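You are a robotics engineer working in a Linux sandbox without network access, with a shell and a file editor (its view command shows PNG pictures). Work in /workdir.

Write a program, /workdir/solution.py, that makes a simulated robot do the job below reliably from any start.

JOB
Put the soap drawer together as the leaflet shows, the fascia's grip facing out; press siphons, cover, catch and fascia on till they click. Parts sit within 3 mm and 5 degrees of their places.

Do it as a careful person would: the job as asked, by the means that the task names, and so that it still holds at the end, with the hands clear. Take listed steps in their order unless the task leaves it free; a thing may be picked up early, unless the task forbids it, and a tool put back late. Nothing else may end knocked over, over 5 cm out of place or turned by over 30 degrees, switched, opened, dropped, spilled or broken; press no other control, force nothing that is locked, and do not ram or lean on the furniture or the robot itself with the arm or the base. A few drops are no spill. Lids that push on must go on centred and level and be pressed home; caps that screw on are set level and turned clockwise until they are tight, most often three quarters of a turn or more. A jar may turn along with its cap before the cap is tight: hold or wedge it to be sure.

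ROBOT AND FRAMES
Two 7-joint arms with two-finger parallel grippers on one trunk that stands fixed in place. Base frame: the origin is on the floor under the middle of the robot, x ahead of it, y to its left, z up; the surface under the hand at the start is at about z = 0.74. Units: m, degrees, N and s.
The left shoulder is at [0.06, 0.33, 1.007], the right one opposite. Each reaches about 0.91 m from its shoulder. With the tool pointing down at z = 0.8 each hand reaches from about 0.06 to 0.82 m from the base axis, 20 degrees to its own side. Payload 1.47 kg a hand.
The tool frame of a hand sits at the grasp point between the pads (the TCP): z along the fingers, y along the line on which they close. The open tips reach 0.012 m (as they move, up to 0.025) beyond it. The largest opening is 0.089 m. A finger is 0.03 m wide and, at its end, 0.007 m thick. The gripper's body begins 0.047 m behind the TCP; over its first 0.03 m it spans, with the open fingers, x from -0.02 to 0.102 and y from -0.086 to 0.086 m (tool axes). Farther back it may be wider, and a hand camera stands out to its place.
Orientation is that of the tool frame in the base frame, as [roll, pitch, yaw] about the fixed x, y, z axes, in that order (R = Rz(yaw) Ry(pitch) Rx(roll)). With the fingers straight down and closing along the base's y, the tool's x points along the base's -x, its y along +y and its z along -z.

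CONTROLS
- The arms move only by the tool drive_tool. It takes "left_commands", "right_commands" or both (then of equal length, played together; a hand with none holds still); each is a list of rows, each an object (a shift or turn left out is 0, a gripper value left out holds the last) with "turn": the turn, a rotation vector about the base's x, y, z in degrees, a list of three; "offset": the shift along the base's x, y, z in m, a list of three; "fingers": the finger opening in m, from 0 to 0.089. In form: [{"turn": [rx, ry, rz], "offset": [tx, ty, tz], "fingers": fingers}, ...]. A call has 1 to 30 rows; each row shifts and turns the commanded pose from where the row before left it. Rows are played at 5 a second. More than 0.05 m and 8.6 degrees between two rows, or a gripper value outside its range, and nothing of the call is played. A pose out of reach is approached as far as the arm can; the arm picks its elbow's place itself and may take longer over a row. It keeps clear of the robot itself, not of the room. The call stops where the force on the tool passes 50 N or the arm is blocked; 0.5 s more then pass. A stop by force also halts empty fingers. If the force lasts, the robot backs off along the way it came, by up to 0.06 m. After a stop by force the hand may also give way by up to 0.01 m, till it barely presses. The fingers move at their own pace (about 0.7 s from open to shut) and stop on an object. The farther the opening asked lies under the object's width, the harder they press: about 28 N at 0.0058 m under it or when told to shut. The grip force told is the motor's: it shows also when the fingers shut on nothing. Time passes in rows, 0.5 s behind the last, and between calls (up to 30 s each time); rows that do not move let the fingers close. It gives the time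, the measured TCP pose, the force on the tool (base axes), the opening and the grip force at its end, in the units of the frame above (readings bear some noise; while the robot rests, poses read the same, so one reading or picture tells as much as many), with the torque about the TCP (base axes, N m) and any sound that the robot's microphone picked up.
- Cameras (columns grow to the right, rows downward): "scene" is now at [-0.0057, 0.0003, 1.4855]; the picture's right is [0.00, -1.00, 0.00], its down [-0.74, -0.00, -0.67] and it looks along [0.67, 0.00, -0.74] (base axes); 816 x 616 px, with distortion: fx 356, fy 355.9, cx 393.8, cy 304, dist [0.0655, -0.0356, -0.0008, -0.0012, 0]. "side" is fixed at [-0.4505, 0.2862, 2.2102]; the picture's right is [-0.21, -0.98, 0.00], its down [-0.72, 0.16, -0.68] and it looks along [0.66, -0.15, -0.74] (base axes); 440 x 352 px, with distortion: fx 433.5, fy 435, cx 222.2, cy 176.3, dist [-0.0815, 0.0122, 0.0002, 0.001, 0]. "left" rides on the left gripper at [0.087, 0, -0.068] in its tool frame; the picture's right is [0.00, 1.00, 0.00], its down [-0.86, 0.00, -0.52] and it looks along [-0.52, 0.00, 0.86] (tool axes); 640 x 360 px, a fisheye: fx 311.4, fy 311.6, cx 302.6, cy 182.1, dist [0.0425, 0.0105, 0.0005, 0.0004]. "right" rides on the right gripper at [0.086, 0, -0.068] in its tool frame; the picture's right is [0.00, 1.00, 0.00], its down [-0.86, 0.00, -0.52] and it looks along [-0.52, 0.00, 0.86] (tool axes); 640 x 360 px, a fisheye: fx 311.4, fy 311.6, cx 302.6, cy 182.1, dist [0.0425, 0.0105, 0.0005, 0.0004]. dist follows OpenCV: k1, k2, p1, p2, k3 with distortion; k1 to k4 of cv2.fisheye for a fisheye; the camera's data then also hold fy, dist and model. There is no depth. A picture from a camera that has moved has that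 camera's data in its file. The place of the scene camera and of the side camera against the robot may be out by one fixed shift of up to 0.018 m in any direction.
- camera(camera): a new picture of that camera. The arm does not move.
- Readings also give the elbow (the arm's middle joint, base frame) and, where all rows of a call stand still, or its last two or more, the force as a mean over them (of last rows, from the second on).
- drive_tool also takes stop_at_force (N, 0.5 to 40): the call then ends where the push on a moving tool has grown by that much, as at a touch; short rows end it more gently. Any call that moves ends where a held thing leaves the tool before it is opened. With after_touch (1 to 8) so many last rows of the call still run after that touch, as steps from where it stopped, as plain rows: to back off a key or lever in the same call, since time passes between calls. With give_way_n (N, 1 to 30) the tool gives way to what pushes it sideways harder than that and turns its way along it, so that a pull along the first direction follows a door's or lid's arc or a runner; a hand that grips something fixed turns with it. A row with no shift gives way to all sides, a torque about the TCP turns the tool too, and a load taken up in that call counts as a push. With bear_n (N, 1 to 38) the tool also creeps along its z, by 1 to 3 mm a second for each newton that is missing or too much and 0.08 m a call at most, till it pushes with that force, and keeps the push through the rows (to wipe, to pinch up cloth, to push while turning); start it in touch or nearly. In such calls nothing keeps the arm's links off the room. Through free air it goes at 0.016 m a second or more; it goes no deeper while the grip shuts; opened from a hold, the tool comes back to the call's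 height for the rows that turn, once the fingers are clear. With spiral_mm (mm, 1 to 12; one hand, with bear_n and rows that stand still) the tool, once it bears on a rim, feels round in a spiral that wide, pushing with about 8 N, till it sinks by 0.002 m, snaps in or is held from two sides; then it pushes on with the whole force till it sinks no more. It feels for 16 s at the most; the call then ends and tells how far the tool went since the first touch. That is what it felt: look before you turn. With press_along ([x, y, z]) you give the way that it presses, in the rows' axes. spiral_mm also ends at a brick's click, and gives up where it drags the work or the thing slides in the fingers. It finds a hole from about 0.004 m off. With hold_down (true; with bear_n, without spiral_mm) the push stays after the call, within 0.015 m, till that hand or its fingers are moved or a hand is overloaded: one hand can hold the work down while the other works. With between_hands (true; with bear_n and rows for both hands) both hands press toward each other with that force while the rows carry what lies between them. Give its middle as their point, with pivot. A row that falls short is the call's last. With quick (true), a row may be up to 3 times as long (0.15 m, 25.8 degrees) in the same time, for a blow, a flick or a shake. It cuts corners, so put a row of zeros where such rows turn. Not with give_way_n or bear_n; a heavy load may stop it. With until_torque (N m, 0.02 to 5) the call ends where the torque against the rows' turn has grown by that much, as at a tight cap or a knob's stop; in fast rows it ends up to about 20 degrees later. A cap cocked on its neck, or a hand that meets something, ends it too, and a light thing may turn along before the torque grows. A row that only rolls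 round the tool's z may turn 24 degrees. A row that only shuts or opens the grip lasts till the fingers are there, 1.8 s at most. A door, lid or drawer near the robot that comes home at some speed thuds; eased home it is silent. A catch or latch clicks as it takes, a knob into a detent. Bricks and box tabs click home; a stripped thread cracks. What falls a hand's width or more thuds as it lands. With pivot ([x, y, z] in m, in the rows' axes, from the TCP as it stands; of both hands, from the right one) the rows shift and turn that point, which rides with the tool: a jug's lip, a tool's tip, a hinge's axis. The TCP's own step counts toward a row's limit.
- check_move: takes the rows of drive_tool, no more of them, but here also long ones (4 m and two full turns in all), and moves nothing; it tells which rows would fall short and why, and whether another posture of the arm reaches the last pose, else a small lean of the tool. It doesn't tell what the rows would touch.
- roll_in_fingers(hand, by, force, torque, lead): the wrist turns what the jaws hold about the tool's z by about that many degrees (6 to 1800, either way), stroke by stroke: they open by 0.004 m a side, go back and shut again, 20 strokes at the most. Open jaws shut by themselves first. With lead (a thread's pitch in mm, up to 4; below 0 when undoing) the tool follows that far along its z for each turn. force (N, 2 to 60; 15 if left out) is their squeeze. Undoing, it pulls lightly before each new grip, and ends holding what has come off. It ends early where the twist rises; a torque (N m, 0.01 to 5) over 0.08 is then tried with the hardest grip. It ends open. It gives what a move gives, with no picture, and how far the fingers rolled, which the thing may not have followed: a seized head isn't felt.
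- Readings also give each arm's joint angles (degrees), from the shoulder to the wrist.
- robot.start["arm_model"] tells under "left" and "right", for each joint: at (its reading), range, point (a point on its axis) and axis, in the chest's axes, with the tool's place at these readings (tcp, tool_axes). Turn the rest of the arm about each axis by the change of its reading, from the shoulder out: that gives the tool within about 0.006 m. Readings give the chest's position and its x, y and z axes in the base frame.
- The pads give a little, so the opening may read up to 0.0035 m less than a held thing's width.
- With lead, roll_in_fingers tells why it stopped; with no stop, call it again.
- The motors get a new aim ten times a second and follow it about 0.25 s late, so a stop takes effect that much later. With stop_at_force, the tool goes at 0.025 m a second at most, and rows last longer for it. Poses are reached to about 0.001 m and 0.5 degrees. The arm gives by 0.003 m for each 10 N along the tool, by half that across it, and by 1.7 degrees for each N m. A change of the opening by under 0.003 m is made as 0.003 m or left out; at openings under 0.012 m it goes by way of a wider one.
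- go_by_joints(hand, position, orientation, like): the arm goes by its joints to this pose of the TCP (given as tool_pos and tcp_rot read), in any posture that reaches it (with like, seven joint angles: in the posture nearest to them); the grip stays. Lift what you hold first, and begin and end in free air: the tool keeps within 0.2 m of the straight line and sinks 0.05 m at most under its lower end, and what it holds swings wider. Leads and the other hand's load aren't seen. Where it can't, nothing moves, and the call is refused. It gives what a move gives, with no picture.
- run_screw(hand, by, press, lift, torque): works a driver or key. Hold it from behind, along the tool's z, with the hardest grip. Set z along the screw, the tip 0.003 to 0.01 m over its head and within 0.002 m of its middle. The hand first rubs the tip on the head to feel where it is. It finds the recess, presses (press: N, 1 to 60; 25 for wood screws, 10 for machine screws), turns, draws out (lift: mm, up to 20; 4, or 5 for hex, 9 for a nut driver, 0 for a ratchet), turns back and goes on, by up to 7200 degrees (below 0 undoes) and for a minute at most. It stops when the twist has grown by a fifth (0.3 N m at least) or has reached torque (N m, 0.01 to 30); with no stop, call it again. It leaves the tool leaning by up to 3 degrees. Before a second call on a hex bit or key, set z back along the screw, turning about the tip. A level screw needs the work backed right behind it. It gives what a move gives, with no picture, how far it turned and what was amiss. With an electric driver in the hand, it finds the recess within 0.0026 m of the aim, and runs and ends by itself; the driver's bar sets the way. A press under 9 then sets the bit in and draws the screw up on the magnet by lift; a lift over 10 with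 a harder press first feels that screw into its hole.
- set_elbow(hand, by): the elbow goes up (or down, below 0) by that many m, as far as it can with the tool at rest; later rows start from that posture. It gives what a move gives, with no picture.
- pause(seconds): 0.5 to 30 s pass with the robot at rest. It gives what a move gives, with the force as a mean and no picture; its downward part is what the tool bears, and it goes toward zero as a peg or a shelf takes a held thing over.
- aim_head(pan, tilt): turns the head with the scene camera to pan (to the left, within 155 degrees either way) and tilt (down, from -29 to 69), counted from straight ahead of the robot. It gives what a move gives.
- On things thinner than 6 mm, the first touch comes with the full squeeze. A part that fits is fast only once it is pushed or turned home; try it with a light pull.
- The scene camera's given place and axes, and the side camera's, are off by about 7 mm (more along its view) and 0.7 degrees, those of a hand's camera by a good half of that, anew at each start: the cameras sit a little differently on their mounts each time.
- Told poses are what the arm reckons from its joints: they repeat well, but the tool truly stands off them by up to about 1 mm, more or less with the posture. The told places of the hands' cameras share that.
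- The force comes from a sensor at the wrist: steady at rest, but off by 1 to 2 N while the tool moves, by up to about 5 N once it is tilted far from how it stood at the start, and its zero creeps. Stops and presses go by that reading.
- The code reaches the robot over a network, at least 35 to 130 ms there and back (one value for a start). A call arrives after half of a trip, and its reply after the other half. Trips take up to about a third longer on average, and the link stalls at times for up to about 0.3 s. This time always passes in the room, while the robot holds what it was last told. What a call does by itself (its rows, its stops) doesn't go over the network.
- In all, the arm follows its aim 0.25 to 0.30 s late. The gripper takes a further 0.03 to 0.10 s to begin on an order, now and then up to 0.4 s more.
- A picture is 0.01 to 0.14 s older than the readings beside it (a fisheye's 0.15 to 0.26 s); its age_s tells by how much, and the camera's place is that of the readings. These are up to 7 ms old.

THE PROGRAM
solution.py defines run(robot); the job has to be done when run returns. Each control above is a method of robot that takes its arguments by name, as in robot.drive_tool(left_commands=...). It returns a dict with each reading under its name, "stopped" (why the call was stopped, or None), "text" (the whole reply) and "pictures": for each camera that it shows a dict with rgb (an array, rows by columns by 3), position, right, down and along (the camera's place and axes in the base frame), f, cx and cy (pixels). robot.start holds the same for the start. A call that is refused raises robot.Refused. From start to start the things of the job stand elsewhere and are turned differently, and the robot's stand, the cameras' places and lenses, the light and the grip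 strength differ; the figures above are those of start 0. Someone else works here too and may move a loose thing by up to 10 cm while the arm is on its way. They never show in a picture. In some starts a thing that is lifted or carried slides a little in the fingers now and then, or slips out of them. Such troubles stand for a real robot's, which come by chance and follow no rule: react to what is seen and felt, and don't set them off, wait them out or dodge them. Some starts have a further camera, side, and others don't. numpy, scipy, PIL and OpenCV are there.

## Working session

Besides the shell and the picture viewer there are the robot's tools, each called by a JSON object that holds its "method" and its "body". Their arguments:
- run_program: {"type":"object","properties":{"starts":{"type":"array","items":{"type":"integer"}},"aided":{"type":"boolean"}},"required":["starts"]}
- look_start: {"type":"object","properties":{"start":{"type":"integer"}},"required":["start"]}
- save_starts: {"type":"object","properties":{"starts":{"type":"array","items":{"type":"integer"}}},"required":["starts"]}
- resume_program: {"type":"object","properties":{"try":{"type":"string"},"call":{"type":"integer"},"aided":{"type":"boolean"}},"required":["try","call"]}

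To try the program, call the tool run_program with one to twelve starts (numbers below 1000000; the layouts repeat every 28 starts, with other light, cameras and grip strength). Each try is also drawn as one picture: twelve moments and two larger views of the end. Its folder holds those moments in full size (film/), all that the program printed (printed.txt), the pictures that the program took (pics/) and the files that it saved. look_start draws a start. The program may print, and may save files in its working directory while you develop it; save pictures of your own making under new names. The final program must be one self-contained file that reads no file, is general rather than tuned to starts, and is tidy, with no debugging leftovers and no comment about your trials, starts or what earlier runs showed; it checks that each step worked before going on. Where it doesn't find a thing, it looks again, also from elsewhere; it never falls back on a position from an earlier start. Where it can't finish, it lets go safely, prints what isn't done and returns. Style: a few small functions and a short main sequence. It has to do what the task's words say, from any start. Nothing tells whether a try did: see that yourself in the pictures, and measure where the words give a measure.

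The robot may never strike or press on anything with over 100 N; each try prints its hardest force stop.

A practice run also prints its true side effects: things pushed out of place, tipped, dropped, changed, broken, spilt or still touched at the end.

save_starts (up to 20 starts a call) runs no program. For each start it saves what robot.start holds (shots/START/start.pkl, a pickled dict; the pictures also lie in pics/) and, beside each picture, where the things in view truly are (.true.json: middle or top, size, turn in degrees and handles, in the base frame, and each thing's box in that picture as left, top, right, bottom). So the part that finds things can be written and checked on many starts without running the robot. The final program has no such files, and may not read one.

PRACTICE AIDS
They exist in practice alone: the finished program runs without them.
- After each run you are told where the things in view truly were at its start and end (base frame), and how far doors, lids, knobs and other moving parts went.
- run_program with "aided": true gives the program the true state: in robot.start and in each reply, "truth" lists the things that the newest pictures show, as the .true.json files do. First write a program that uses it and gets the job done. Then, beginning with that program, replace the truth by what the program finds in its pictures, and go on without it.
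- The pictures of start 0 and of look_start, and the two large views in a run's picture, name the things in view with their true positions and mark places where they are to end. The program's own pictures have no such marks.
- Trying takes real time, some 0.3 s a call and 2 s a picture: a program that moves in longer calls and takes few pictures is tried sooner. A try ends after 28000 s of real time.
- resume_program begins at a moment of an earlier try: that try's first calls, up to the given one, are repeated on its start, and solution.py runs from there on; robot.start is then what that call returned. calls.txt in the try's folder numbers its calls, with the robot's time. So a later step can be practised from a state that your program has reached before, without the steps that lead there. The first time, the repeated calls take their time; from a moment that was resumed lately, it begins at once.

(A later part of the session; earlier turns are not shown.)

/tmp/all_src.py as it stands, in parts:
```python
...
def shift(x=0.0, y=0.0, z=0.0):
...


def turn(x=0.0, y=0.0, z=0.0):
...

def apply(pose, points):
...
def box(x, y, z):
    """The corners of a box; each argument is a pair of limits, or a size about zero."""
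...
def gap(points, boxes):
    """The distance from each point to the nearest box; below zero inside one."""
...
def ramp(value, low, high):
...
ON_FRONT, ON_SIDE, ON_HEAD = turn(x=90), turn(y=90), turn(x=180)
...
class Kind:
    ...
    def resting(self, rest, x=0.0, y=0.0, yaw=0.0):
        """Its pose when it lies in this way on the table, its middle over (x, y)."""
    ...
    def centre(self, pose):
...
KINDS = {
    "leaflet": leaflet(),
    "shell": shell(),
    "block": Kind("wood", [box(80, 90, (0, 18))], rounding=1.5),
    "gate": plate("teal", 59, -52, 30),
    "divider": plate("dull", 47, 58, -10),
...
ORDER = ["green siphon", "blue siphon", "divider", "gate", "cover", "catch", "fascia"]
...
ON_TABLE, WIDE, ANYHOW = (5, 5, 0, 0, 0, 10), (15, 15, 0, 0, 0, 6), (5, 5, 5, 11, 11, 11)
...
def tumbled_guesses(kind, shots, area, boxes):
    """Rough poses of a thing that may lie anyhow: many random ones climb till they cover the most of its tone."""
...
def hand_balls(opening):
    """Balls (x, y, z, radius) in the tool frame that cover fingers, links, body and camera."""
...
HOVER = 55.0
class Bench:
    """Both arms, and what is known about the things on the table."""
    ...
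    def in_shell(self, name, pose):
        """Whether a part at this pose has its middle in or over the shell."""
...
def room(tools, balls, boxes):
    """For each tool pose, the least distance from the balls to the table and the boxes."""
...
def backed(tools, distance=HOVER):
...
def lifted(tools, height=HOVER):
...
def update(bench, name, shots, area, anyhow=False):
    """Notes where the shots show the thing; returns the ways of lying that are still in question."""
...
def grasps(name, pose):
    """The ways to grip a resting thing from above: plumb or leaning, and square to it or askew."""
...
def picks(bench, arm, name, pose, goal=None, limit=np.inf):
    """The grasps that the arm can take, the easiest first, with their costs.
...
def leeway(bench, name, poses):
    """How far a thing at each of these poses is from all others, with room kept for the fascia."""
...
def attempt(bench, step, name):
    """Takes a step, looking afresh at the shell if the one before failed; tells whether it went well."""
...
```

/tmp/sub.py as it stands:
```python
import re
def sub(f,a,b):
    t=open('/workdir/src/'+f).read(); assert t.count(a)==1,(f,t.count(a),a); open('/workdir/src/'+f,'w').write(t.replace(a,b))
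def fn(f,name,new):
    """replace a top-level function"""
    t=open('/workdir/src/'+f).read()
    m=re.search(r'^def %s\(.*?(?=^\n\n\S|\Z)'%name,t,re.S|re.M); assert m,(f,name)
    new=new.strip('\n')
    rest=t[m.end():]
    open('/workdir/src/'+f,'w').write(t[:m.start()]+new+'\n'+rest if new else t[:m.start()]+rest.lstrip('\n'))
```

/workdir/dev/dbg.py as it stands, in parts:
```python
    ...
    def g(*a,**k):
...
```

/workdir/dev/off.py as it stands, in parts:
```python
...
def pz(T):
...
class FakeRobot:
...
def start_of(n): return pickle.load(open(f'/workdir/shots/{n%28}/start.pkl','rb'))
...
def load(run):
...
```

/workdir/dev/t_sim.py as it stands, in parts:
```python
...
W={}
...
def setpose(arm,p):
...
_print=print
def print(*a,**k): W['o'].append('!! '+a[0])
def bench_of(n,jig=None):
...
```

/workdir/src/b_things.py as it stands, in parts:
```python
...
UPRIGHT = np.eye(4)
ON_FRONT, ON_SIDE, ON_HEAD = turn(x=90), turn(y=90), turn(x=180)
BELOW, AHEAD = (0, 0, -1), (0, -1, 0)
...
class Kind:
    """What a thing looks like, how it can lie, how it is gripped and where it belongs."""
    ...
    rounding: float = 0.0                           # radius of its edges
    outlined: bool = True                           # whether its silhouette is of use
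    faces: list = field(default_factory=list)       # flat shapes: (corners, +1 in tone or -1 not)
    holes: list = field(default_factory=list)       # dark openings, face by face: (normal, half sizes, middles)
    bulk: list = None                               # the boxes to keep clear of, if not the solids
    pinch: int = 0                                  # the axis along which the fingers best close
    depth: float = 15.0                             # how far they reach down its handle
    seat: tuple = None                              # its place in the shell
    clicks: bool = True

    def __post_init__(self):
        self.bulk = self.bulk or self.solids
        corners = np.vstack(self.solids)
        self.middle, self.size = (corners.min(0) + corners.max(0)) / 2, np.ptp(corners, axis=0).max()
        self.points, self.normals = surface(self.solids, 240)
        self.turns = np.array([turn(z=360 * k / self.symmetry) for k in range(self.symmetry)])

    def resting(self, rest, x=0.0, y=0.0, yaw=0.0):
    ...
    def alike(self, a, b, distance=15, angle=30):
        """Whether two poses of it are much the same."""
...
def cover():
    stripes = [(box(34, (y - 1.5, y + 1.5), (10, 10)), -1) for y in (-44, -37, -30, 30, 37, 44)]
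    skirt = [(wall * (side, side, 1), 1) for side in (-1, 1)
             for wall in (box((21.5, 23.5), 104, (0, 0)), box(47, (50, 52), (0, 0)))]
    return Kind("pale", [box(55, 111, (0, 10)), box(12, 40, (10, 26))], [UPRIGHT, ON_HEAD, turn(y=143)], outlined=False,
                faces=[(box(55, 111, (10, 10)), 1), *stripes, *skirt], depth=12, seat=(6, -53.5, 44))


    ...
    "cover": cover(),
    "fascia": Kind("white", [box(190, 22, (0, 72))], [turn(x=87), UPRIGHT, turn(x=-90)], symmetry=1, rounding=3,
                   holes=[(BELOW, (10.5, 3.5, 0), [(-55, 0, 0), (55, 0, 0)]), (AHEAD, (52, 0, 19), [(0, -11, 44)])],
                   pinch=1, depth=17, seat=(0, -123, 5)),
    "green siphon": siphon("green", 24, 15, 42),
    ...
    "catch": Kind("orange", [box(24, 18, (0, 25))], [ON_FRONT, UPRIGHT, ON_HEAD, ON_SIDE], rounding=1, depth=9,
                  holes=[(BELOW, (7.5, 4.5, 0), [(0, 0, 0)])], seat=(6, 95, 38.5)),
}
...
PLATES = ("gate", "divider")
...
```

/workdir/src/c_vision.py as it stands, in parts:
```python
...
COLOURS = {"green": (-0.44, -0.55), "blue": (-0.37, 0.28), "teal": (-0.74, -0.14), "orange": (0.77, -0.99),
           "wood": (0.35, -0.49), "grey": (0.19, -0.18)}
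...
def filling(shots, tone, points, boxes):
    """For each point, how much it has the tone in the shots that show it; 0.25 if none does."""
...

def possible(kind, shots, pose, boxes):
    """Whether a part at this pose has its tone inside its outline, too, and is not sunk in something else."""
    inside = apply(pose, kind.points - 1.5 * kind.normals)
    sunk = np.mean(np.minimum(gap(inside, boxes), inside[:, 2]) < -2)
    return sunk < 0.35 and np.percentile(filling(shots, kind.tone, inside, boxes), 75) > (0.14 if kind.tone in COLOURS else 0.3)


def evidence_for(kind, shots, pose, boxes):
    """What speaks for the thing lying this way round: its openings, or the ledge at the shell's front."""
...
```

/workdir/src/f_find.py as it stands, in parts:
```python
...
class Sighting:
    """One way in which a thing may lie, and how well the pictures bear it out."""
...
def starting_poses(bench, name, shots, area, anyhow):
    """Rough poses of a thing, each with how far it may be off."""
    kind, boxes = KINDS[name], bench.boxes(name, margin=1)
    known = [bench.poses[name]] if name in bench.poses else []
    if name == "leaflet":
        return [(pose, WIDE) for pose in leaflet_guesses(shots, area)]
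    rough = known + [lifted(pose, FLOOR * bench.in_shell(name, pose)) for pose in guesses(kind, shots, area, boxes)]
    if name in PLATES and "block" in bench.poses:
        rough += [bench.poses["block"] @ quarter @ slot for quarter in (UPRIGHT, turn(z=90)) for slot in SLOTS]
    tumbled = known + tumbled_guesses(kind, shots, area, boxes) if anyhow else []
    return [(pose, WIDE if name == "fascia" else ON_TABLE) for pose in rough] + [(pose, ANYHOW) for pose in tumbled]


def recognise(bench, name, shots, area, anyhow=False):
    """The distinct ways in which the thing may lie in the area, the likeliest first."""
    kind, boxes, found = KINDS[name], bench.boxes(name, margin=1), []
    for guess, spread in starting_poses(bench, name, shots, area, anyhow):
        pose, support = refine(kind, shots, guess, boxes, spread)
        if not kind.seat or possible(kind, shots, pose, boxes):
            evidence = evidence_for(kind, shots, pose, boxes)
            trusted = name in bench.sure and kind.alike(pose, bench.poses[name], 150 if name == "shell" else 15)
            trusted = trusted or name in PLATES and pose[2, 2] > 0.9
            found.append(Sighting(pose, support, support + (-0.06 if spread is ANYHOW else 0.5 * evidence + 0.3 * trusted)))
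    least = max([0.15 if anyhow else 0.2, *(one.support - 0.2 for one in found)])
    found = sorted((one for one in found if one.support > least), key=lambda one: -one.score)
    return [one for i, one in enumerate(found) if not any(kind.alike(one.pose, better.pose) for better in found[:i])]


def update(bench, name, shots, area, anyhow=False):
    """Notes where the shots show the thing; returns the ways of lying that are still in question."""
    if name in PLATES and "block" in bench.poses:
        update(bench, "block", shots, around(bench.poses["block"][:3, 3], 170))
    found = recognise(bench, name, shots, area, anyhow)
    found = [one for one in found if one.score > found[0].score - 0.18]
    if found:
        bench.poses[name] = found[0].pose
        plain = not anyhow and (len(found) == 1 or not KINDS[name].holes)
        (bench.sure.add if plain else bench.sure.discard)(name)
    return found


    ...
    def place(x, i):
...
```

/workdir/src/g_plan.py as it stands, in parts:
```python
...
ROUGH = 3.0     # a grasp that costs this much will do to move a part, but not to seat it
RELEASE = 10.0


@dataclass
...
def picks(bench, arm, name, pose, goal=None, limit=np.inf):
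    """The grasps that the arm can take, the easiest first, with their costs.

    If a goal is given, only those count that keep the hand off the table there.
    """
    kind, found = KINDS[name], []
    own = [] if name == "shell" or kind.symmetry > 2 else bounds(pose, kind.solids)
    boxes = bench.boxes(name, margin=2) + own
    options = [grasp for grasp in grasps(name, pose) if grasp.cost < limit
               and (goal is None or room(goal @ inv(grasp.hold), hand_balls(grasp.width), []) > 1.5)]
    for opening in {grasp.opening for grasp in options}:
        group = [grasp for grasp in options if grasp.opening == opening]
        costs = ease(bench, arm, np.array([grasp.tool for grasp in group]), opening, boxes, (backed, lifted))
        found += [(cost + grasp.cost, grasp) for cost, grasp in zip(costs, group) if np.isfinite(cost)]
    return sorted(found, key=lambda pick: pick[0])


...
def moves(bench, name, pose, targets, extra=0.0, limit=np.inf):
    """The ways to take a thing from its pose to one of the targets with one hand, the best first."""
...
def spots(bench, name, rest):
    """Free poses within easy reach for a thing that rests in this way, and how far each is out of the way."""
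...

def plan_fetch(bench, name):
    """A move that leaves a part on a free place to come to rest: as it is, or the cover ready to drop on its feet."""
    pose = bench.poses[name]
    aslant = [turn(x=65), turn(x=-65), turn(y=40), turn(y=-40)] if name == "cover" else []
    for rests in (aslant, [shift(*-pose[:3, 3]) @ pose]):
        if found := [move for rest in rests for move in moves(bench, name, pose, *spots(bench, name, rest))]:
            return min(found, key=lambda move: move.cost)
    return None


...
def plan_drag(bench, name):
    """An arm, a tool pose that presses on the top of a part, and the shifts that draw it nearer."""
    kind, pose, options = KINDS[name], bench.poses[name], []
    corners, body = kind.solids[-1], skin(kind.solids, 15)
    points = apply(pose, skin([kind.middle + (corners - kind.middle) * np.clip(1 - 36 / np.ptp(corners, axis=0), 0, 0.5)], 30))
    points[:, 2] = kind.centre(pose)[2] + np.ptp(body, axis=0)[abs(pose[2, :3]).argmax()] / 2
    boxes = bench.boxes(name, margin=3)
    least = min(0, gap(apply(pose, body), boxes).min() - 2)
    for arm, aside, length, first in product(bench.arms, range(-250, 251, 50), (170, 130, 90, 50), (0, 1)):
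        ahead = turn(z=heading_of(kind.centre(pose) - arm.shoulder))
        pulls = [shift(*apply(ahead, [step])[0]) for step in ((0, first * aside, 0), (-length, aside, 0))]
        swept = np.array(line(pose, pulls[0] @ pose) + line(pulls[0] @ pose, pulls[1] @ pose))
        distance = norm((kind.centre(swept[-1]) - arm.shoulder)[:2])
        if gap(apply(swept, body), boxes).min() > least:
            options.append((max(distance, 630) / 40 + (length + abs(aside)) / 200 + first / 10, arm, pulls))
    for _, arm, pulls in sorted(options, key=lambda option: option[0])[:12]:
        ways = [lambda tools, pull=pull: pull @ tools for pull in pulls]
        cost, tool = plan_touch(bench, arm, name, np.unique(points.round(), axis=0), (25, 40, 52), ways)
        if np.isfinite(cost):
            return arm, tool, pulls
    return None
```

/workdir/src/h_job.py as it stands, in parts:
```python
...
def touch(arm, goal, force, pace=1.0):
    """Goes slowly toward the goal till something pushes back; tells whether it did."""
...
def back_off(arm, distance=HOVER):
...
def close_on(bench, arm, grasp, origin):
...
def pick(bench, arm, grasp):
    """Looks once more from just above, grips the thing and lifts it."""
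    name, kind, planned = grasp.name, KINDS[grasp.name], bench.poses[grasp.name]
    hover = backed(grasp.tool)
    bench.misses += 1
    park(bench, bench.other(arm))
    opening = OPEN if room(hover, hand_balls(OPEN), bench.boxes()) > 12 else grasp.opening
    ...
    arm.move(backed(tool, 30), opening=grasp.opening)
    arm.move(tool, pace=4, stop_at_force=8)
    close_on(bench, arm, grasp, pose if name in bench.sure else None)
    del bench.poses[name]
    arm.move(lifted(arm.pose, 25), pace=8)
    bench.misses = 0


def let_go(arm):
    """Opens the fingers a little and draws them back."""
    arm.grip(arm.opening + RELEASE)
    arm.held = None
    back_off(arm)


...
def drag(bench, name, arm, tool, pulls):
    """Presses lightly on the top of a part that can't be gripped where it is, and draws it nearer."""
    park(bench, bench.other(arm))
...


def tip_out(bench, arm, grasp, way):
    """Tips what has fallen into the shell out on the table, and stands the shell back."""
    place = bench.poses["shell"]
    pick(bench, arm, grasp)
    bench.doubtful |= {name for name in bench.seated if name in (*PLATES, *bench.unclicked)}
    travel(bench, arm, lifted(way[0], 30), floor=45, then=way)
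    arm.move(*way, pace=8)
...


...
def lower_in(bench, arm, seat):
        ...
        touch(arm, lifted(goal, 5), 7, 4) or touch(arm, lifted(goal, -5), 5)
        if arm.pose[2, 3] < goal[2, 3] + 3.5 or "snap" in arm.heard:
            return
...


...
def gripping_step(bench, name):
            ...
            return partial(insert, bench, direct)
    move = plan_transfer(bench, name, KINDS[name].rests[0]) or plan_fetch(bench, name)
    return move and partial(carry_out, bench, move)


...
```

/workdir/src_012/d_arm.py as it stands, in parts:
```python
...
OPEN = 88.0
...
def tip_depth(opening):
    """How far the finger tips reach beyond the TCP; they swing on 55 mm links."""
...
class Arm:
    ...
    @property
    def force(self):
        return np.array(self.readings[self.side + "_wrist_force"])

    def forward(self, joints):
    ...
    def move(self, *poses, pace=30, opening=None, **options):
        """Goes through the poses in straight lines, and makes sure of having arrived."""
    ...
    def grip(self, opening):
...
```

```bash
cd /workdir/dev; cat >> off.py <<'E'
def bench_at(run,i):
    """the bench as it was at picture i"""
    S=load(run); v=S[i].log; rb=FakeRobot(start_of(int(run.split('start')[-1]))); b=Bench(rb)
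    b.arms[0].readings.update(v['state']); b.poses=dict(v['poses']); b.seated=dict(v['seated']); b.sure=set(b.poses)
    for a in b.arms: a.table=v['table']
    return b,S
def lean(T): return np.degrees(np.arccos(min(1,-T[2,2])))
E
cat > /tmp/t.py <<'E'
exec(open('/workdir/dev/off.py').read())
for run,i in (('015_start96',67),('015_start102',42),('015_start102',43)):
    b,S=bench_at(run,i); n='divider'; p=b.poses[n]; print(run,pz(p),KINDS[n].centre(p),'shell',pz(b.poses['shell']),'block',pz(b.poses['block']))
    G=grasps(n,p); print(len(G),'off table',sorted({(round(lean(g.tool)),g.width,round(g.cost,1)) for g in G if room(g.tool,hand_balls(g.opening),[])>0.8}))
    for a in b.arms: print(a.side,[(round(c,1),round(lean(g.tool)),g.width) for c,g in picks(b,a,n,p)][:8])
E
python3 - < /tmp/t.py
```

```text
015_start96 (242.8 147.0 3.0 | 90.0 0.0 35.6) [263.17 118.59   3.  ] shell (442.2 -1.6 0.0 | 0.0 0.0 96.0) block (626.4 241.1 0.0 | 0.0 0.0 61.7)
640 off table [(0, np.float64(21.299999999999997), 0.7), (0, np.float64(21.299999999999997), 4.4), (0, np.float64(21.299999999999997), 5.2), (0, np.float64(28.0), 0.0), (0, np.float64(28.0), 3.7), (0, np.float64(28.0), 4.5), (0, np.float64(43.5), 3.7), (0, np.float64(43.5), 7.4), (0, np.float64(43.5), 8.2), (0, np.float64(47.0), 3.0), (0, np.float64(47.0), 6.7), (0, np.float64(47.0), 7.5), (15, np.float64(21.299999999999997), 1.1), (15, np.float64(21.299999999999997), 4.8), (15, np.float64(21.299999999999997), 5.6), (15, np.float64(28.0), 0.4), (15, np.float64(28.0), 4.1), (15, np.float64(28.0), 4.9), (15, np.float64(43.5), 4.1), (15, np.float64(43.5), 7.8), (15, np.float64(43.5), 8.6), (15, np.float64(47.0), 3.4), (15, np.float64(47.0), 7.1), (15, np.float64(47.0), 7.9), (28, np.float64(21.299999999999997), 1.4), (28, np.float64(21.299999999999997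), 5.1), (28, np.float64(21.299999999999997), 5.9), (28, np.float64(28.0), 0.7), (28, np.float64(28.0), 4.4), (28, np.float64(28.0), 5.2), (28, np.float64(43.5), 4.4), (28, np.float64(43.5), 8.1), (28, np.float64(43.5), 8.9), (28, np.float64(47.0), 3.7), (28, np.float64(47.0), 7.4), (28, np.float64(47.0), 8.2), (35, np.float64(21.299999999999997), 1.6), (35, np.float64(21.299999999999997), 5.3), (35, np.float64(21.299999999999997), 6.1), (35, np.float64(28.0), 0.9), (35, np.float64(28.0), 4.6), (35, np.float64(28.0), 5.4), (35, np.float64(43.5), 4.6), (35, np.float64(43.5), 8.3), (35, np.float64(43.5), 9.1), (35, np.float64(47.0), 3.9), (35, np.float64(47.0), 7.6), (35, np.float64(47.0), 8.4), (45, np.float64(21.299999999999997), 1.8), (45, np.float64(21.299999999999997), 5.5), (45, np.float64(21.299999999999997), 6.3), (45, np.float64(28.0), 1.1), (45, np.float64(28.0), 4.8), (45, np.float64(28.0), 5.6), (45, np.float64(43.5), 4.8), (45, np.float64(43.5), 8.5), (45, np.float64(43.5), 9.3), (45, np.float64(47.0), 4.1), (45, np.float64(47.0), 7.8), (45, np.float64(47.0), 8.6), (58, np.float64(21.299999999999997), 2.1), (58, np.float64(21.299999999999997), np.float64(2.2)), (58, np.float64(21.299999999999997), 5.8), (58, np.float64(21.299999999999997), np.float64(6.6)), (58, np.float64(21.299999999999997), 6.7), (58, np.float64(28.0), 1.4), (58, np.float64(28.0), 5.2), (58, np.float64(28.0), 6.0), (58, np.float64(43.5), 5.2), (58, np.float64(43.5), 8.9), (58, np.float64(43.5), 9.7), (58, np.float64(47.0), 4.5), (58, np.float64(47.0), 8.2), (58, np.float64(47.0), 8.9)]
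left [(np.float64(0.7), 15, np.float64(28.0)), (np.float64(0.8), 15, np.float64(28.0)), (np.float64(3.6), 0, np.float64(28.0)), (np.float64(4.4), 15, np.float64(47.0)), (np.float64(4.4), 15, np.float64(28.0)), (np.float64(4.4), 15, np.float64(28.0)), (np.float64(4.7), 15, np.float64(28.0)), (np.float64(4.7), 15, np.float64(28.0))]
right [(np.float64(1.0), 15, np.float64(28.0)), (np.float64(1.1), 15, np.float64(28.0)), (np.float64(1.2), 28, np.float64(28.0)), (np.float64(1.3), 28, np.float64(28.0)), (np.float64(1.3), 15, np.float64(28.0)), (np.float64(1.4), 15, np.float64(28.0)), (np.float64(1.5), 0, np.float64(28.0)), (np.float64(1.7), 35, np.float64(28.0))]
015_start102 (653.8 223.4 3.0 | 90.0 0.0 31.2) [671.89 193.58   3.  ] shell (527.3 31.3 0.0 | 0.0 0.0 1.9) block (707.0 269.9 -0.0 | 0.0 0.0 51.4)
640 off table [(0, np.float64(21.299999999999997), 0.7), (0, np.float64(21.299999999999997), 4.4), (0, np.float64(21.299999999999997), 5.2), (0, np.float64(28.0), 0.0), (0, np.float64(28.0), 3.7), (0, np.float64(28.0), 4.5), (0, np.float64(43.5), 3.7), (0, np.float64(43.5), 7.4), (0, np.float64(43.5), 8.2), (0, np.float64(47.0), 3.0), (0, np.float64(47.0), 6.7), (0, np.float64(47.0), 7.5), (15, np.float64(21.299999999999997), 1.1), (15, np.float64(21.299999999999997), 4.8), (15, np.float64(21.299999999999997), 5.6), (15, np.float64(28.0), 0.4), (15, np.float64(28.0), 4.1), (15, np.float64(28.0), 4.9), (15, np.float64(43.5), 4.1), (15, np.float64(43.5), 7.8), (15, np.float64(43.5), 8.6), (15, np.float64(47.0), 3.4), (15, np.float64(47.0), 7.1), (15, np.float64(47.0), 7.9), (28, np.float64(21.299999999999997), 1.4), (28, np.float64(21.299999999999997), 5.1), (28, np.float64(21.299999999999997), 5.9), (28, np.float64(28.0), 0.7), (28, np.float64(28.0), 4.4), (28, np.float64(28.0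), 5.2), (28, np.float64(43.5), 4.4), (28, np.float64(43.5), 8.1), (28, np.float64(43.5), 8.9), (28, np.float64(47.0), 3.7), (28, np.float64(47.0), 7.4), (28, np.float64(47.0), 8.2), (35, np.float64(21.299999999999997), 1.6), (35, np.float64(21.299999999999997), 5.3), (35, np.float64(21.299999999999997), 6.1), (35, np.float64(28.0), 0.9), (35, np.float64(28.0), 4.6), (35, np.float64(28.0), 5.4), (35, np.float64(43.5), 4.6), (35, np.float64(43.5), 8.3), (35, np.float64(43.5), 9.1), (35, np.float64(47.0), 3.9), (35, np.float64(47.0), 7.6), (35, np.float64(47.0), 8.4), (45, np.float64(21.299999999999997), 1.8), (45, np.float64(21.299999999999997), 5.5), (45, np.float64(21.299999999999997), 6.3), (45, np.float64(28.0), 1.1), (45, np.float64(28.0), 4.8), (45, np.float64(28.0), 5.6), (45, np.float64(43.5), 4.8), (45, np.float64(43.5), 8.5), (45, np.float64(43.5), 9.3), (45, np.float64(47.0), 4.1), (45, np.float64(47.0), 7.8), (45, np.float64(47.0), 8.6), (58, np.float64(21.299999999999997), 2.1), (58, np.float64(21.299999999999997), np.float64(2.2)), (58, np.float64(21.299999999999997), 5.8), (58, np.float64(21.299999999999997), np.float64(6.6)), (58, np.float64(21.299999999999997), 6.7), (58, np.float64(28.0), 1.4), (58, np.float64(28.0), 5.2), (58, np.float64(28.0), 6.0), (58, np.float64(43.5), 5.2), (58, np.float64(43.5), 8.9), (58, np.float64(43.5), 9.7), (58, np.float64(47.0), 4.5), (58, np.float64(47.0), 8.2), (58, np.float64(47.0), 8.9)]
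left [(np.float64(0.4), 0, np.float64(28.0)), (np.float64(0.5), 0, np.float64(28.0)), (np.float64(0.7), 15, np.float64(28.0)), (np.float64(0.7), 15, np.float64(28.0)), (np.float64(0.9), 15, np.float64(28.0)), (np.float64(0.9), 15, np.float64(28.0)), (np.float64(1.2), 28, np.float64(28.0)), (np.float64(1.2), 28, np.float64(28.0))]
right [(np.float64(5.8), 28, np.float64(21.299999999999997)), (np.float64(5.8), 28, np.float64(43.5)), (np.float64(5.8), 35, np.float64(43.5)), (np.float64(6.6), 28, np.float64(21.299999999999997)), (np.float64(6.6), 35, np.float64(21.299999999999997)), (np.float64(6.6), 35, np.float64(21.299999999999997)), (np.float64(6.7), 28, np.float64(21.299999999999997)), (np.float64(9.4), 28, np.float64(43.5))]
015_start102 (653.8 223.5 3.0 | 90.0 0.0 31.5) [672.01 193.77   3.  ] shell (527.3 31.3 0.0 | 0.0 0.0 1.9) block (705.9 270.0 0.0 | 0.0 0.0 51.3)
640 off table [(0, np.float64(21.299999999999997), 0.7), (0, np.float64(21.299999999999997), 4.4), (0, np.float64(21.299999999999997), 5.2), (0, np.float64(28.0), 0.0), (0, np.float64(28.0), 3.7), (0, np.float64(28.0), 4.5), (0, np.float64(43.5), 3.7), (0, np.float64(43.5), 7.4), (0, np.float64(43.5), 8.2), (0, np.float64(47.0), 3.0), (0, np.float64(47.0), 6.7), (0, np.float64(47.0), 7.5), (15, np.float64(21.299999999999997), 1.1), (15, np.float64(21.299999999999997), 4.8), (15, np.float64(21.299999999999997), 5.6), (15, np.float64(28.0), 0.4), (15, np.float64(28.0), 4.1), (15, np.float64(28.0), 4.9), (15, np.float64(43.5), 4.1), (15, np.float64(43.5), 7.8), (15, np.float64(43.5), 8.6), (15, np.float64(47.0), 3.4), (15, np.float64(47.0), 7.1), (15, np.float64(47.0), 7.9), (28, np.float64(21.299999999999997), 1.4), (28, np.float64(21.299999999999997), 5.1), (28, np.float64(21.299999999999997), 5.9), (28, np.float64(28.0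), 0.7), (28, np.float64(28.0), 4.4), (28, np.float64(28.0), 5.2), (28, np.float64(43.5), 4.4), (28, np.float64(43.5), 8.1), (28, np.float64(43.5), 8.9), (28, np.float64(47.0), 3.7), (28, np.float64(47.0), 7.4), (28, np.float64(47.0), 8.2), (35, np.float64(21.299999999999997), 1.6), (35, np.float64(21.299999999999997), 5.3), (35, np.float64(21.299999999999997), 6.1), (35, np.float64(28.0), 0.9), (35, np.float64(28.0), 4.6), (35, np.float64(28.0), 5.4), (35, np.float64(43.5), 4.6), (35, np.float64(43.5), 8.3), (35, np.float64(43.5), 9.1), (35, np.float64(47.0), 3.9), (35, np.float64(47.0), 7.6), (35, np.float64(47.0), 8.4), (45, np.float64(21.299999999999997), 1.8), (45, np.float64(21.299999999999997), 5.5), (45, np.float64(21.299999999999997), 6.3), (45, np.float64(28.0), 1.1), (45, np.float64(28.0), 4.8), (45, np.float64(28.0), 5.6), (45, np.float64(43.5), 4.8), (45, np.float64(43.5), 8.5), (45, np.float64(43.5), 9.3), (45, np.float64(47.0), 4.1), (45, np.float64(47.0), 7.8), (45, np.float64(47.0), 8.6), (58, np.float64(21.299999999999997), 2.1), (58, np.float64(21.299999999999997), np.float64(2.2)), (58, np.float64(21.299999999999997), 5.8), (58, np.float64(21.299999999999997), np.float64(6.6)), (58, np.float64(21.299999999999997), 6.7), (58, np.float64(28.0), 1.4), (58, np.float64(28.0), 5.2), (58, np.float64(28.0), 6.0), (58, np.float64(43.5), 5.2), (58, np.float64(43.5), 8.9), (58, np.float64(43.5), 9.7), (58, np.float64(47.0), 4.5), (58, np.float64(47.0), 8.2), (58, np.float64(47.0), 8.9)]
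left [(np.float64(0.4), 0, np.float64(28.0)), (np.float64(0.5), 0, np.float64(28.0)), (np.float64(0.7), 15, np.float64(28.0)), (np.float64(0.7), 15, np.float64(28.0)), (np.float64(0.9), 15, np.float64(28.0)), (np.float64(0.9), 15, np.float64(28.0)), (np.float64(1.1), 28, np.float64(28.0)), (np.float64(1.2), 28, np.float64(28.0))]
right [(np.float64(5.8), 28, np.float64(21.299999999999997)), (np.float64(5.8), 28, np.float64(43.5)), (np.float64(5.8), 35, np.float64(43.5)), (np.float64(6.6), 28, np.float64(21.299999999999997)), (np.float64(6.6), 35, np.float64(21.299999999999997)), (np.float64(6.6), 35, np.float64(21.299999999999997)), (np.float64(6.7), 28, np.float64(21.299999999999997)), (np.float64(9.4), 28, np.float64(43.5))]
```

```bash
cd /workdir/dev; cat t_sim.py
```

```text
"""kinematic dry run of the whole job with perfect perception"""
exec(open('/workdir/dev/t_plan.py').read().replace('from off import *',"exec(open('/workdir/dev/off.py').read())").split("if __name__")[0])
import warnings; warnings.filterwarnings('ignore')
W={}
PATIENCE=100
def setpose(arm,p):
    r=arm.readings; r[arm.side+'_tool_pos']=(p[:3,3]+(0,0,arm.table))/1000
    r[arm.side+'_tcp_rot']=Rotation.from_matrix(p[:3,:3]).as_euler('xyz',degrees=True)
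    j,s=arm.postures(p[None])
    r[arm.side+'_joint angles']=j[0]
def _move(self,*poses,pace=30,opening=None,**k):
    if opening is not None: self.readings[self.side+'_width']=opening/1000
    setpose(self,poses[-1])
def _play(self,rows,**k):
    p=self.pose
    for r in rows:
        p=shift(*(p[:3,3]+1000*np.array(r.get('offset',[0,0,0]))))@turn(*r.get('turn',[0,0,0]))@shift(*-p[:3,3])@p
        if 'fingers' in r: self.readings[self.side+'_width']=r['fingers']
    setpose(self,p)
Arm.move=_move; Arm.play=_play; Arm.can_follow=lambda s,p:True; Arm.swing=lambda s,p,j:(setpose(s,p),W['o'].append('swing'))
class _S:
    def __init__(s,a): s.tool=a.pose
Arm.snap=lambda s:_S(s); Arm.call=lambda s,*a,**k:None
def update(bench,name,shots,area,anyhow=False):
    bench.sure.add(name); return [Sighting(bench.poses[name],1,1)]
def recognise(bench,name,shots,area,anyhow=False): return [Sighting(bench.poses[name],1,1)]
def refine(kind,shots,pose,*a): return pose,1
def seen_hold(arm,shot): return arm.held.hold
def close_on(bench,arm,grasp,origin): arm.readings[arm.side+'_width']=grasp.width/1000; arm.held=replace(grasp,origin=origin); bench.carrier=(arm,grasp)
def touch(arm,goal,force,pace=1):
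    setpose(arm,lifted(goal,3 if force==3 else 5 if force==5 else 10 if force==4 else 0)); return force in (3,4,5)
def press(arm,f): arm.heard='snap'*bool(f); return True
def sits(b,n): return True
def _w(name,f):
    g=globals()[name]
    def h(*a): W['o'].append(f(*a)); return g(*a)
    globals()[name]=h
_w('carry_out',lambda b,m:'MOVE %s %s'%(m.grasp.name,show(m)))
_w('insert',lambda b,m:'ins %s %s'%(m.grasp.name,show(m)))
_w('hand_over',lambda b,u,d:'hand %s / %s'%(show(u),show(d)))
_w('drag',lambda b,n,a,t,p:'DRAG %s %s'%(n,p[-1][:2,3].round()))
_print=print
def print(*a,**k): W['o'].append('!! '+a[0])
def bench_of(n,jig=None):
    b=Bench(FakeRobot(start_of(n))); b.poses=true_poses(n); W['o']=[]
    if jig is not None:
        rng=np.random.default_rng(jig*100+n)
        for name in rng.permutation(['shell',*ORDER])[:4]:
            if name in PLATES: continue
            for _ in range(30):
                a=rng.uniform(0,7); d=rng.uniform(20,100); c=KINDS[name].centre(b.poses[name])
                p=shift(*c+(d*np.cos(a),d*np.sin(a),0))@turn(z=rng.uniform(-30,30))@shift(*-c)@b.poses[name]
                q=KINDS[name].centre(p)
                if gap(apply(p,skin(KINDS[name].solids,15)),b.boxes(name)+(bounds(b.poses['shell'],KINDS['shell'].solids) if name!='shell' else [])).min()>15 and 320<q[0]<940 and abs(q[1])<520: b.poses[name]=p; break
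    return b
def dry(n,jig=None):
    b=bench_of(n,jig); t=time.time()
    try:
        any(attempt(b,bring_near,'shell') for _ in range(3))
        assemble(b)
    except Failed as e: name=unfinished(b)[0]; W['o'].append('!!!! STOP %s at %s'%(e,KINDS[name].centre(b.poses[name]).round() if name in b.poses else ''))
    return W['o'],time.time()-t
if __name__=='__main__' and len(sys.argv)>1:
    import re,itertools
    for item in eval(sys.argv[1]):
        n,jig=item if isinstance(item,tuple) else (item,None)
        o,t=dry(n,jig)
        if len(sys.argv)>2: o=[x for x in o if '!!' in x or 'DRAG' in x or 'swing' in x]
        o=[k+(' x%d'%c if (c:=len(list(g)))>1 else '') for k,g in itertools.groupby(o)]
        _print(item,'%.0fs'%t,*o[:int(sys.argv[3]) if len(sys.argv)>3 else 99],*o[-1:] if len(sys.argv)>3 and len(o)>int(sys.argv[3]) else [],sep='\n  ' if len(sys.argv)<3 else ' | ',flush=True)
```

```bash
cd /workdir; cat > /tmp/e.py <<'E'
exec(open('/tmp/sub.py').read())
# depth tolerance
sub('b_things.py','''    clicks: bool = True
''','''    mouth: float = 28.0                             # how far over that it stops if it misses the way in
    clicks: bool = True
''')
sub('b_things.py','depth=12, seat=(6, -53.5, 44))','depth=12, seat=(6, -53.5, 44), mouth=7)')
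sub('b_things.py','seat=(6, 95, 38.5)),','seat=(6, 95, 38.5), mouth=12),')
sub('h_job.py','''        if arm.pose[2, 3] < goal[2, 3] + 3.5 or "snap" in arm.heard:''','''        if arm.pose[2, 3] < goal[2, 3] + KINDS[arm.held.name].mouth / 2 or "snap" in arm.heard:''')
# fascia upside down
sub('b_things.py','''    "fascia": Kind("white", [box(190, 22, (0, 72))], [turn(x=87), UPRIGHT, turn(x=-90)], symmetry=1, rounding=3,
                   holes=[(BELOW, (10.5, 3.5, 0), [(-55, 0, 0), (55, 0, 0)]), (AHEAD, (52, 0, 19), [(0, -11, 44)])],
                   pinch=1, depth=17, seat=(0, -123, 5)),''','''    "fascia": Kind("white", [box(190, 22, (0, 72))], [turn(x=87), UPRIGHT, turn(x=-90), ON_HEAD], symmetry=1,
                   holes=[(BELOW, (10.5, 3.5, 0), [(-55, 0, 0), (55, 0, 0)]), (AHEAD, (52, 0, 19), [(0, -11, 44)])],
                   rounding=3, pinch=1, depth=17, seat=(0, -123, 5)),''')
sub('g_plan.py','''RELEASE = 10.0
''','''RELEASE = 10.0
TOPPLING = {"cover": [turn(x=65), turn(x=-65), turn(y=40), turn(y=-40)], "fascia": [turn(x=140), turn(x=-140)]}
''')
fn('g_plan.py','plan_fetch','''
def plan_fetch(bench, name):
    """A move that leaves a thing on a free place: aslant so that it topples into a better pose, or else as it is."""
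    pose = bench.poses[name]
    for rests in (TOPPLING.get(name, []), [shift(*-pose[:3, 3]) @ pose]):
        if found := [move for rest in rests for move in moves(bench, name, pose, *spots(bench, name, rest))]:
            return min(found, key=lambda move: move.cost)
    return None
''')
sub('g_plan.py','''               and (goal is None or room(goal @ inv(grasp.hold), hand_balls(grasp.width), []) > 1.5)]''',
'''               and (goal is None or room(goal @ inv(grasp.hold), hand_balls(grasp.width), []) > 1)
               and (name not in PLATES or room(grasp.tool, hand_balls(grasp.width + 4), own) > 0)]''')
# drag
sub('g_plan.py','''    for arm, aside, length, first in product(bench.arms, range(-250, 251, 50), (170, 130, 90, 50), (0, 1)):''',
'''    for arm, aside, length, first in product(bench.arms, range(-250, 251, 50), range(-110, 171, 40), (0, 1)):''')
sub('g_plan.py','''        distance = norm((kind.centre(swept[-1]) - arm.shoulder)[:2])
        if gap(apply(swept, body), boxes).min() > least:
            options.append((max(distance, 630) / 40 + (length + abs(aside)) / 200 + first / 10, arm, pulls))
''','''        end, gaps = kind.centre(swept[-1]), gap(apply(swept, body), boxes)
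        if gaps.min() > least and abs(length) + abs(aside) > 45:
            cost = max(norm((end - arm.shoulder)[:2]), 630) / 40 + 4 * ramp(end[0], 400, 300) + 2 * ramp(gaps[-1].min(), 60, 0)
            options.append((cost + (abs(length) + abs(aside)) / 200 + first / 10, arm, pulls))
''')
sub('g_plan.py','and the shifts that draw it nearer."""','and the shifts that draw it to a better place."""')
sub('h_job.py','where it is, and draws it nearer."""','where it is, and draws it away."""')
# trust
sub('f_find.py','''            trusted = name in bench.sure and kind.alike(pose, bench.poses[name], 150 if name == "shell" else 15)
            trusted = trusted or name in PLATES and pose[2, 2] > 0.9
            found.append(Sighting(pose, support, support + (-0.06 if spread is ANYHOW else 0.5 * evidence + 0.3 * trusted)))
''','''            trusted = name in bench.sure and kind.alike(pose, bench.poses[name], 150 if name == "shell" else 15)
            trusted = (trusted or name in PLATES and pose[2, 2] > 0.9 and not bench.in_shell(name, pose)) and not anyhow
            found.append(Sighting(pose, support, support + (-0.06 if spread is ANYHOW else 0.5 * evidence + 0.3 * trusted)))
''')
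sub('f_find.py','''        plain = not anyhow and (len(found) == 1 or not KINDS[name].holes)
''','''        plain = name in PLATES or not anyhow and (len(found) == 1 or not KINDS[name].holes)
''')
sub('f_find.py','''    tumbled = known + tumbled_guesses(kind, shots, area, boxes) if anyhow else []
''','''    tumbled = known + tumbled_guesses(kind, shots, area, boxes + bench.leaflet_zone()) if anyhow else []
''')
sub('h_job.py','''    let_go(arm)
    bench.poses[name] = target
''','''    let_go(arm, loosely=True)
    bench.poses[name] = target
    if not any(abs(rest[2] - target[2])[:3].max() < 0.1 for rest in KINDS[name].rests):
        bench.sure.discard(name)
''')
fn('h_job.py','let_go','''
def let_go(arm, loosely=False):
    """Opens the fingers a little and draws them back; loosely, they open wide if the thing wedges between them."""
    arm.grip(arm.opening + RELEASE)
    arm.held = None
    for distance in (25, HOVER - 25):
        if loosely and arm.squeeze > 4:
            arm.grip(OPEN)
        back_off(arm, distance)
''')
sub('d_arm.py','''    def force(self):
        return np.array(self.readings[self.side + "_wrist_force"])
''','''    def squeeze(self):
        return self.readings[self.side + "_grip_force"]
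''')
sub('h_job.py','''    arm.move(tool, pace=4, stop_at_force=8)
    close_on(''','''    arm.move(tool, pace=4, stop_at_force=8)
    if name in PLATES and room(tool, hand_balls(grasp.width), []) < 7:
        touch(arm, lifted(tool, -7), 3)
        arm.move(backed(arm.pose, tip_depth(grasp.width) - tip_depth(grasp.opening)), pace=2)
        grasp = replace(grasp, hold=inv(arm.pose) @ tool @ grasp.hold)
    close_on(''')
sub('h_job.py','''    """Looks once more from just above, grips the thing and lifts it."""''','''    """Looks once more from just above, grips the thing and lifts it; beside a flat plate it feels for the ground."""''')
sub('h_job.py','''    bench.doubtful |= {name for name in bench.seated if name in (*PLATES, *bench.unclicked)}
''','''    bench.seated = {name: seat for name, seat in bench.seated.items() if name not in PLATES}
    bench.doubtful = {name for name in bench.seated if name in (*bench.doubtful, *bench.unclicked)}
''')
sub('h_job.py','''"""Tips what has fallen into the shell out on the table, and stands the shell back."""''','''"""Tips what has fallen into the shell out on the table, and the loose plates with it; stands the shell back."""''')
E
python3 /tmp/e.py; grep -n "\.force\|unclicked" src/*.py; sed -n 1,60p dev/t_tumble.py
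```

```text
src/e_travel.py:20:        self.unclicked = []     # the seated parts that gave no click even when pressed from above
src/h_job.py:130:    bench.doubtful = {name for name in bench.seated if name in (*bench.doubtful, *bench.unclicked)}
src/h_job.py:221:        bench.unclicked.append(name)
src/h_job.py:336:    missing = unfinished(bench) + bench.unclicked
exec(open('/workdir/dev/cases2.py').read())
tl=lambda p:np.degrees(np.arccos(np.clip(p[2,2],-1,1)))
for c in quick(sys.argv[1].split(',') if len(sys.argv)>1 else None):
    if not c['truth']: continue
    k,b,shots,name=KINDS[c['name']],c['bench'],c['shots'],c['name']; t=time.time()
    b.poses.pop(name,None)
    area=around(c['target'],120+k.size/2); out=[]
    for anyhow in (False,True):
        R=recognise(b,name,shots,area,anyhow)
        out.append('s%.2f c%.2f d%3.0f t%3.0f n%d'%(R[0].support,R[0].clarity,norm(k.centre(R[0].pose)-tc(c)),tl(R[0].pose),sum(o.score>R[0].score-0.18 for o in R)) if R else '-'*24)
        if R and R[0].clarity>0.45: break
    print('%-6s %-7s'%(c['id'],name[:7]),'IN ' if b.in_shell(name,shift(*tc(c)-k.middle)) else '   ','z%3.0f'%tc(c)[2],'t%3.0f'%c['truth']['tilt'],' | '.join(out),'%.0fs'%(time.time()-t),flush=True)
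```

```bash
cd /workdir; cat > /tmp/e.py <<'E'
exec(open('/tmp/sub.py').read())
sub('f_find.py',' boxes + bench.leaflet_zone())',' boxes)')
fn('c_vision.py','possible','''
def possible(kind, shots, pose, boxes):
    """Whether a part at this pose has its tone inside its outline, too, and neither floats nor is sunk in something."""
    inside = apply(pose, kind.points - 1.5 * kind.normals)
    gaps = np.minimum(gap(inside, boxes), inside[:, 2])
    tone = np.percentile(filling(shots, kind.tone, inside, boxes), 75)
    return gaps.min() < 8 and np.mean(gaps < -2) < 0.35 and tone > (0.14 if kind.tone in COLOURS else 0.3)
''')
E
python3 /tmp/e.py; cd dev; cat > t_flat.py <<'E'
A=__import__('sys').argv[1:]; __import__('sys').argv=['x']
exec(open('/workdir/dev/t_sim.py').read())
def touch(arm,goal,force,pace=1):
    setpose(arm,lifted(goal,(3 if arm.held else 5.5) if force==3 else 5 if force==5 else 10 if force==4 else 0)); return force in (3,4,5)
for n in eval(A[0]):
    b=bench_of(n); attempt(b,bring_near,'shell'); rng=np.random.default_rng(n); out=[]
    for name in ORDER[:2]: b.poses.pop(name); b.seated[name]=shift(*KINDS[name].seat)
    for name,rest in (('divider',ON_FRONT),('gate',ON_FRONT),('fascia',ON_HEAD)):
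        k=KINDS[name]
        while True:
            c=b.poses['shell'][:2,3]+rng.normal(size=2)*140
            p=k.resting(rest,*c,rng.uniform(0,360))
            if leeway(b,name,p)>3 and not b.in_shell(name,p) and 300<c[0]<880: break
        b.poses[name]=p; b.sure.add(name); t=time.time(); W['o']=[]
        for _ in range(4 if name in PLATES else 1):
            if name not in b.seated: attempt(b,advance,name)
        b.doubtful.clear()
        out.append('%s %s %s %.0fs'%('ok ' if name in b.seated or name=='fascia' else 'BAD',c.round(),' ; '.join(W['o']),time.time()-t))
    _print(n,*out,sep='\n   ',flush=True)
E
(timeout 560 python3 - "range(0,7)" < t_flat.py > /tmp/f1.txt 2>&1 & timeout 560 python3 - "range(7,14)" < t_flat.py > /tmp/f2.txt 2>&1; wait); cut -c1-220 /tmp/f1.txt /tmp/f2.txt
```

```text
0
   ok  [303. -27.] ins divider l c3.3 lean 35>55 w28 g0.9 at(488,118) 1s
   ok  [538. 206.] MOVE gate l c10.1 lean 58>58 w28 g1.4 at(530,385) ; ins gate l c5.8 lean 28>62 w28 g0.7 at(452,7) 11s
   ok  [ 689. -116.] hand l c4.2 lean 45>114 w22 g1.1 at(540,-80) / r c1.5 lean 15>15 w22 g0.4 at(470,-180) ; swing 8s
1
   ok  [381.  91.] MOVE divider l c3.2 lean 15>15 w28 g0.4 at(320,167) ; ins divider r c2.1 lean 45>45 w28 g1.1 at(382,-135) 8s
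   ok  [403. 206.] ins gate r c4.8 lean 28>62 w28 g0.7 at(472,-60) 2s
   ok  [367. 196.] hand l c2.6 lean 45>114 w22 g1.1 at(540,-80) / r c2.2 lean 0>0 w22 g0.0 at(410,180) 7s
2
   BAD [342. 467.] !! Trying again, as there is no way to take the divider. ; !! Trying again, as there is no way to take the divider. ; !! Trying again, as there is no way to take the divider. ; !! Trying again, as ther
   ok  [438. 205.] DRAG gate [ 12. -70.] ; ins gate l c2.0 lean 35>55 w28 g0.9 at(446,384) 7s
   ok  [667. 380.] MOVE fascia l c1.6 lean 0>40 w22 g0.0 at(572,140) 4s
3
   ok  [ 791. -285.] ins divider r c2.9 lean 35>55 w28 g0.9 at(538,122) 1s
   ok  [721. 149.] MOVE gate l c14.2 lean 15>15 w59 g7.9 at(380,-107) ; ins gate l c3.7 lean 35>55 w28 g0.9 at(456,38) 6s
   ok  [498. 270.] hand r c6.0 lean 45>114 w22 g1.6 at(540,-80) / l c1.1 lean 0>0 w22 g0.0 at(440,360) 6s
4
   ok  [ 606. -278.] MOVE divider r c4.7 lean 15>15 w28 g0.4 at(543,-330) ; ins divider r c3.0 lean 35>55 w28 g0.9 at(467,-13) 7s
   ok  [ 829. -317.] ins gate r c3.3 lean 45>45 w28 g1.1 at(545,-99) 1s
   ok  [ 721. -305.] MOVE fascia r c1.2 lean 0>40 w22 g0.0 at(572,-350) 5s
5
   ok  [ 436. -190.] MOVE divider r c4.2 lean 15>15 w28 g0.4 at(315,-150) ; ins divider l c2.8 lean 35>55 w28 g0.9 at(541,54) 9s
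   ok  [607. 155.] ins gate l c2.0 lean 28>62 w28 g0.7 at(535,-63) 1s
   ok  [777.  34.] hand r c3.8 lean 58>108 w22 g1.9 at(450,-80) / l c1.9 lean 0>0 w22 g0.0 at(380,180) 8s
6
   ok  [567. 369.] ins divider l c3.1 lean 35>55 w28 g0.9 at(404,63) 2s
   ok  [401. 262.] ins gate l c2.7 lean 45>45 w28 g1.1 at(455,169) 1s
   ok  [512. 330.] hand r c9.2 lean 45>114 w22 g1.6 at(450,-80) / l c2.5 lean 0>0 w22 g0.0 at(500,360) 7s
7
   ok  [446. 152.] MOVE divider l c7.2 lean 15>15 w28 g0.4 at(487,180) ; MOVE divider l c4.0 lean 15>15 w28 g0.4 at(440,167) ; ins divider r c2.6 lean 35>55 w28 g0.9 at(408,-87) 14s
   ok  [ 535. -224.] MOVE gate r c12.2 lean 15>15 w59 g7.9 at(333,-180) ; ins gate r c3.1 lean 35>55 w28 g0.9 at(483,2) 7s
   ok  [ 404. -214.] MOVE fascia r c1.2 lean 0>40 w22 g0.0 at(362,-470) 6s
8
   ok  [ 371. -444.] ins divider r c1.9 lean 35>55 w28 g0.9 at(455,-73) 1s
   ok  [615. -13.] MOVE gate r c17.2 lean 15>15 w59 g3.4 at(410,77) ; MOVE gate r c3.8 lean 15>15 w28 g0.4 at(315,90) ; ins gate r c2.1 lean 28>62 w28 g0.7 at(370,-153) 13s
   ok  [540.  91.] MOVE fascia l c0.6 lean 0>40 w22 g0.0 at(463,120) 6s
9
   ok  [669. 246.] MOVE divider l c4.7 lean 15>15 w28 g0.4 at(560,305) ; ins divider l c2.9 lean 35>55 w28 g0.9 at(568,28) 6s
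   ok  [570. 439.] ins gate l c3.3 lean 35>55 w28 g0.9 at(606,139) 1s
   ok  [506. 306.] hand r c4.7 lean 45>114 w22 g1.6 at(450,-80) / l c1.4 lean 0>0 w22 g0.0 at(470,330) 6s
10
   ok  [559. 229.] ins divider l c2.4 lean 58>32 w28 g1.4 at(477,156) 1s
   ok  [ 423. -153.] ins gate r c1.6 lean 28>62 w28 g0.7 at(391,76) 1s
   ok  [583. 246.] hand r c4.6 lean 45>114 w22 g1.6 at(540,-80) / l c1.1 lean 0>0 w22 g0.0 at(530,330) 7s
11
   ok  [301.  10.] ins divider r c2.1 lean 35>55 w28 g0.9 at(571,-53) 2s
   ok  [ 346. -254.] ins gate r c2.3 lean 28>62 w28 g0.7 at(460,-17) 1s
   ok  [ 395. -288.] hand r c3.7 lean 45>114 w22 g1.1 at(450,-80) / l c2.0 lean 15>15 w22 g0.4 at(350,180) 7s
12
   ok  [439. 144.] MOVE divider r c11.2 lean 58>58 w28 g1.4 at(405,180) ; ins divider l c3.1 lean 45>45 w28 g1.1 at(444,56) 9s
   ok  [ 352. -187.] MOVE gate l c10.8 lean 15>15 w28 g0.4 at(320,197) ; ins gate r c7.2 lean 35>55 w28 g0.9 at(416,-57) 15s
   ok  [689. 122.] hand r c3.4 lean 45>114 w22 g1.6 at(450,-80) / l c1.5 lean 0>0 w22 g0.0 at(500,390) 8s
13
   ok  [ 736. -401.] ins divider r c2.8 lean 35>55 w28 g0.9 at(422,41) 1s
   ok  [490. 215.] MOVE gate l c5.6 lean 58>58 w28 g1.4 at(590,425) ; ins gate l c2.0 lean 28>62 w28 g0.7 at(531,-1) 8s
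   ok  [736.  34.] hand r c3.0 lean 45>114 w22 g1.6 at(450,-80) / l c1.6 lean 0>0 w22 g0.0 at(530,300) 7s
```

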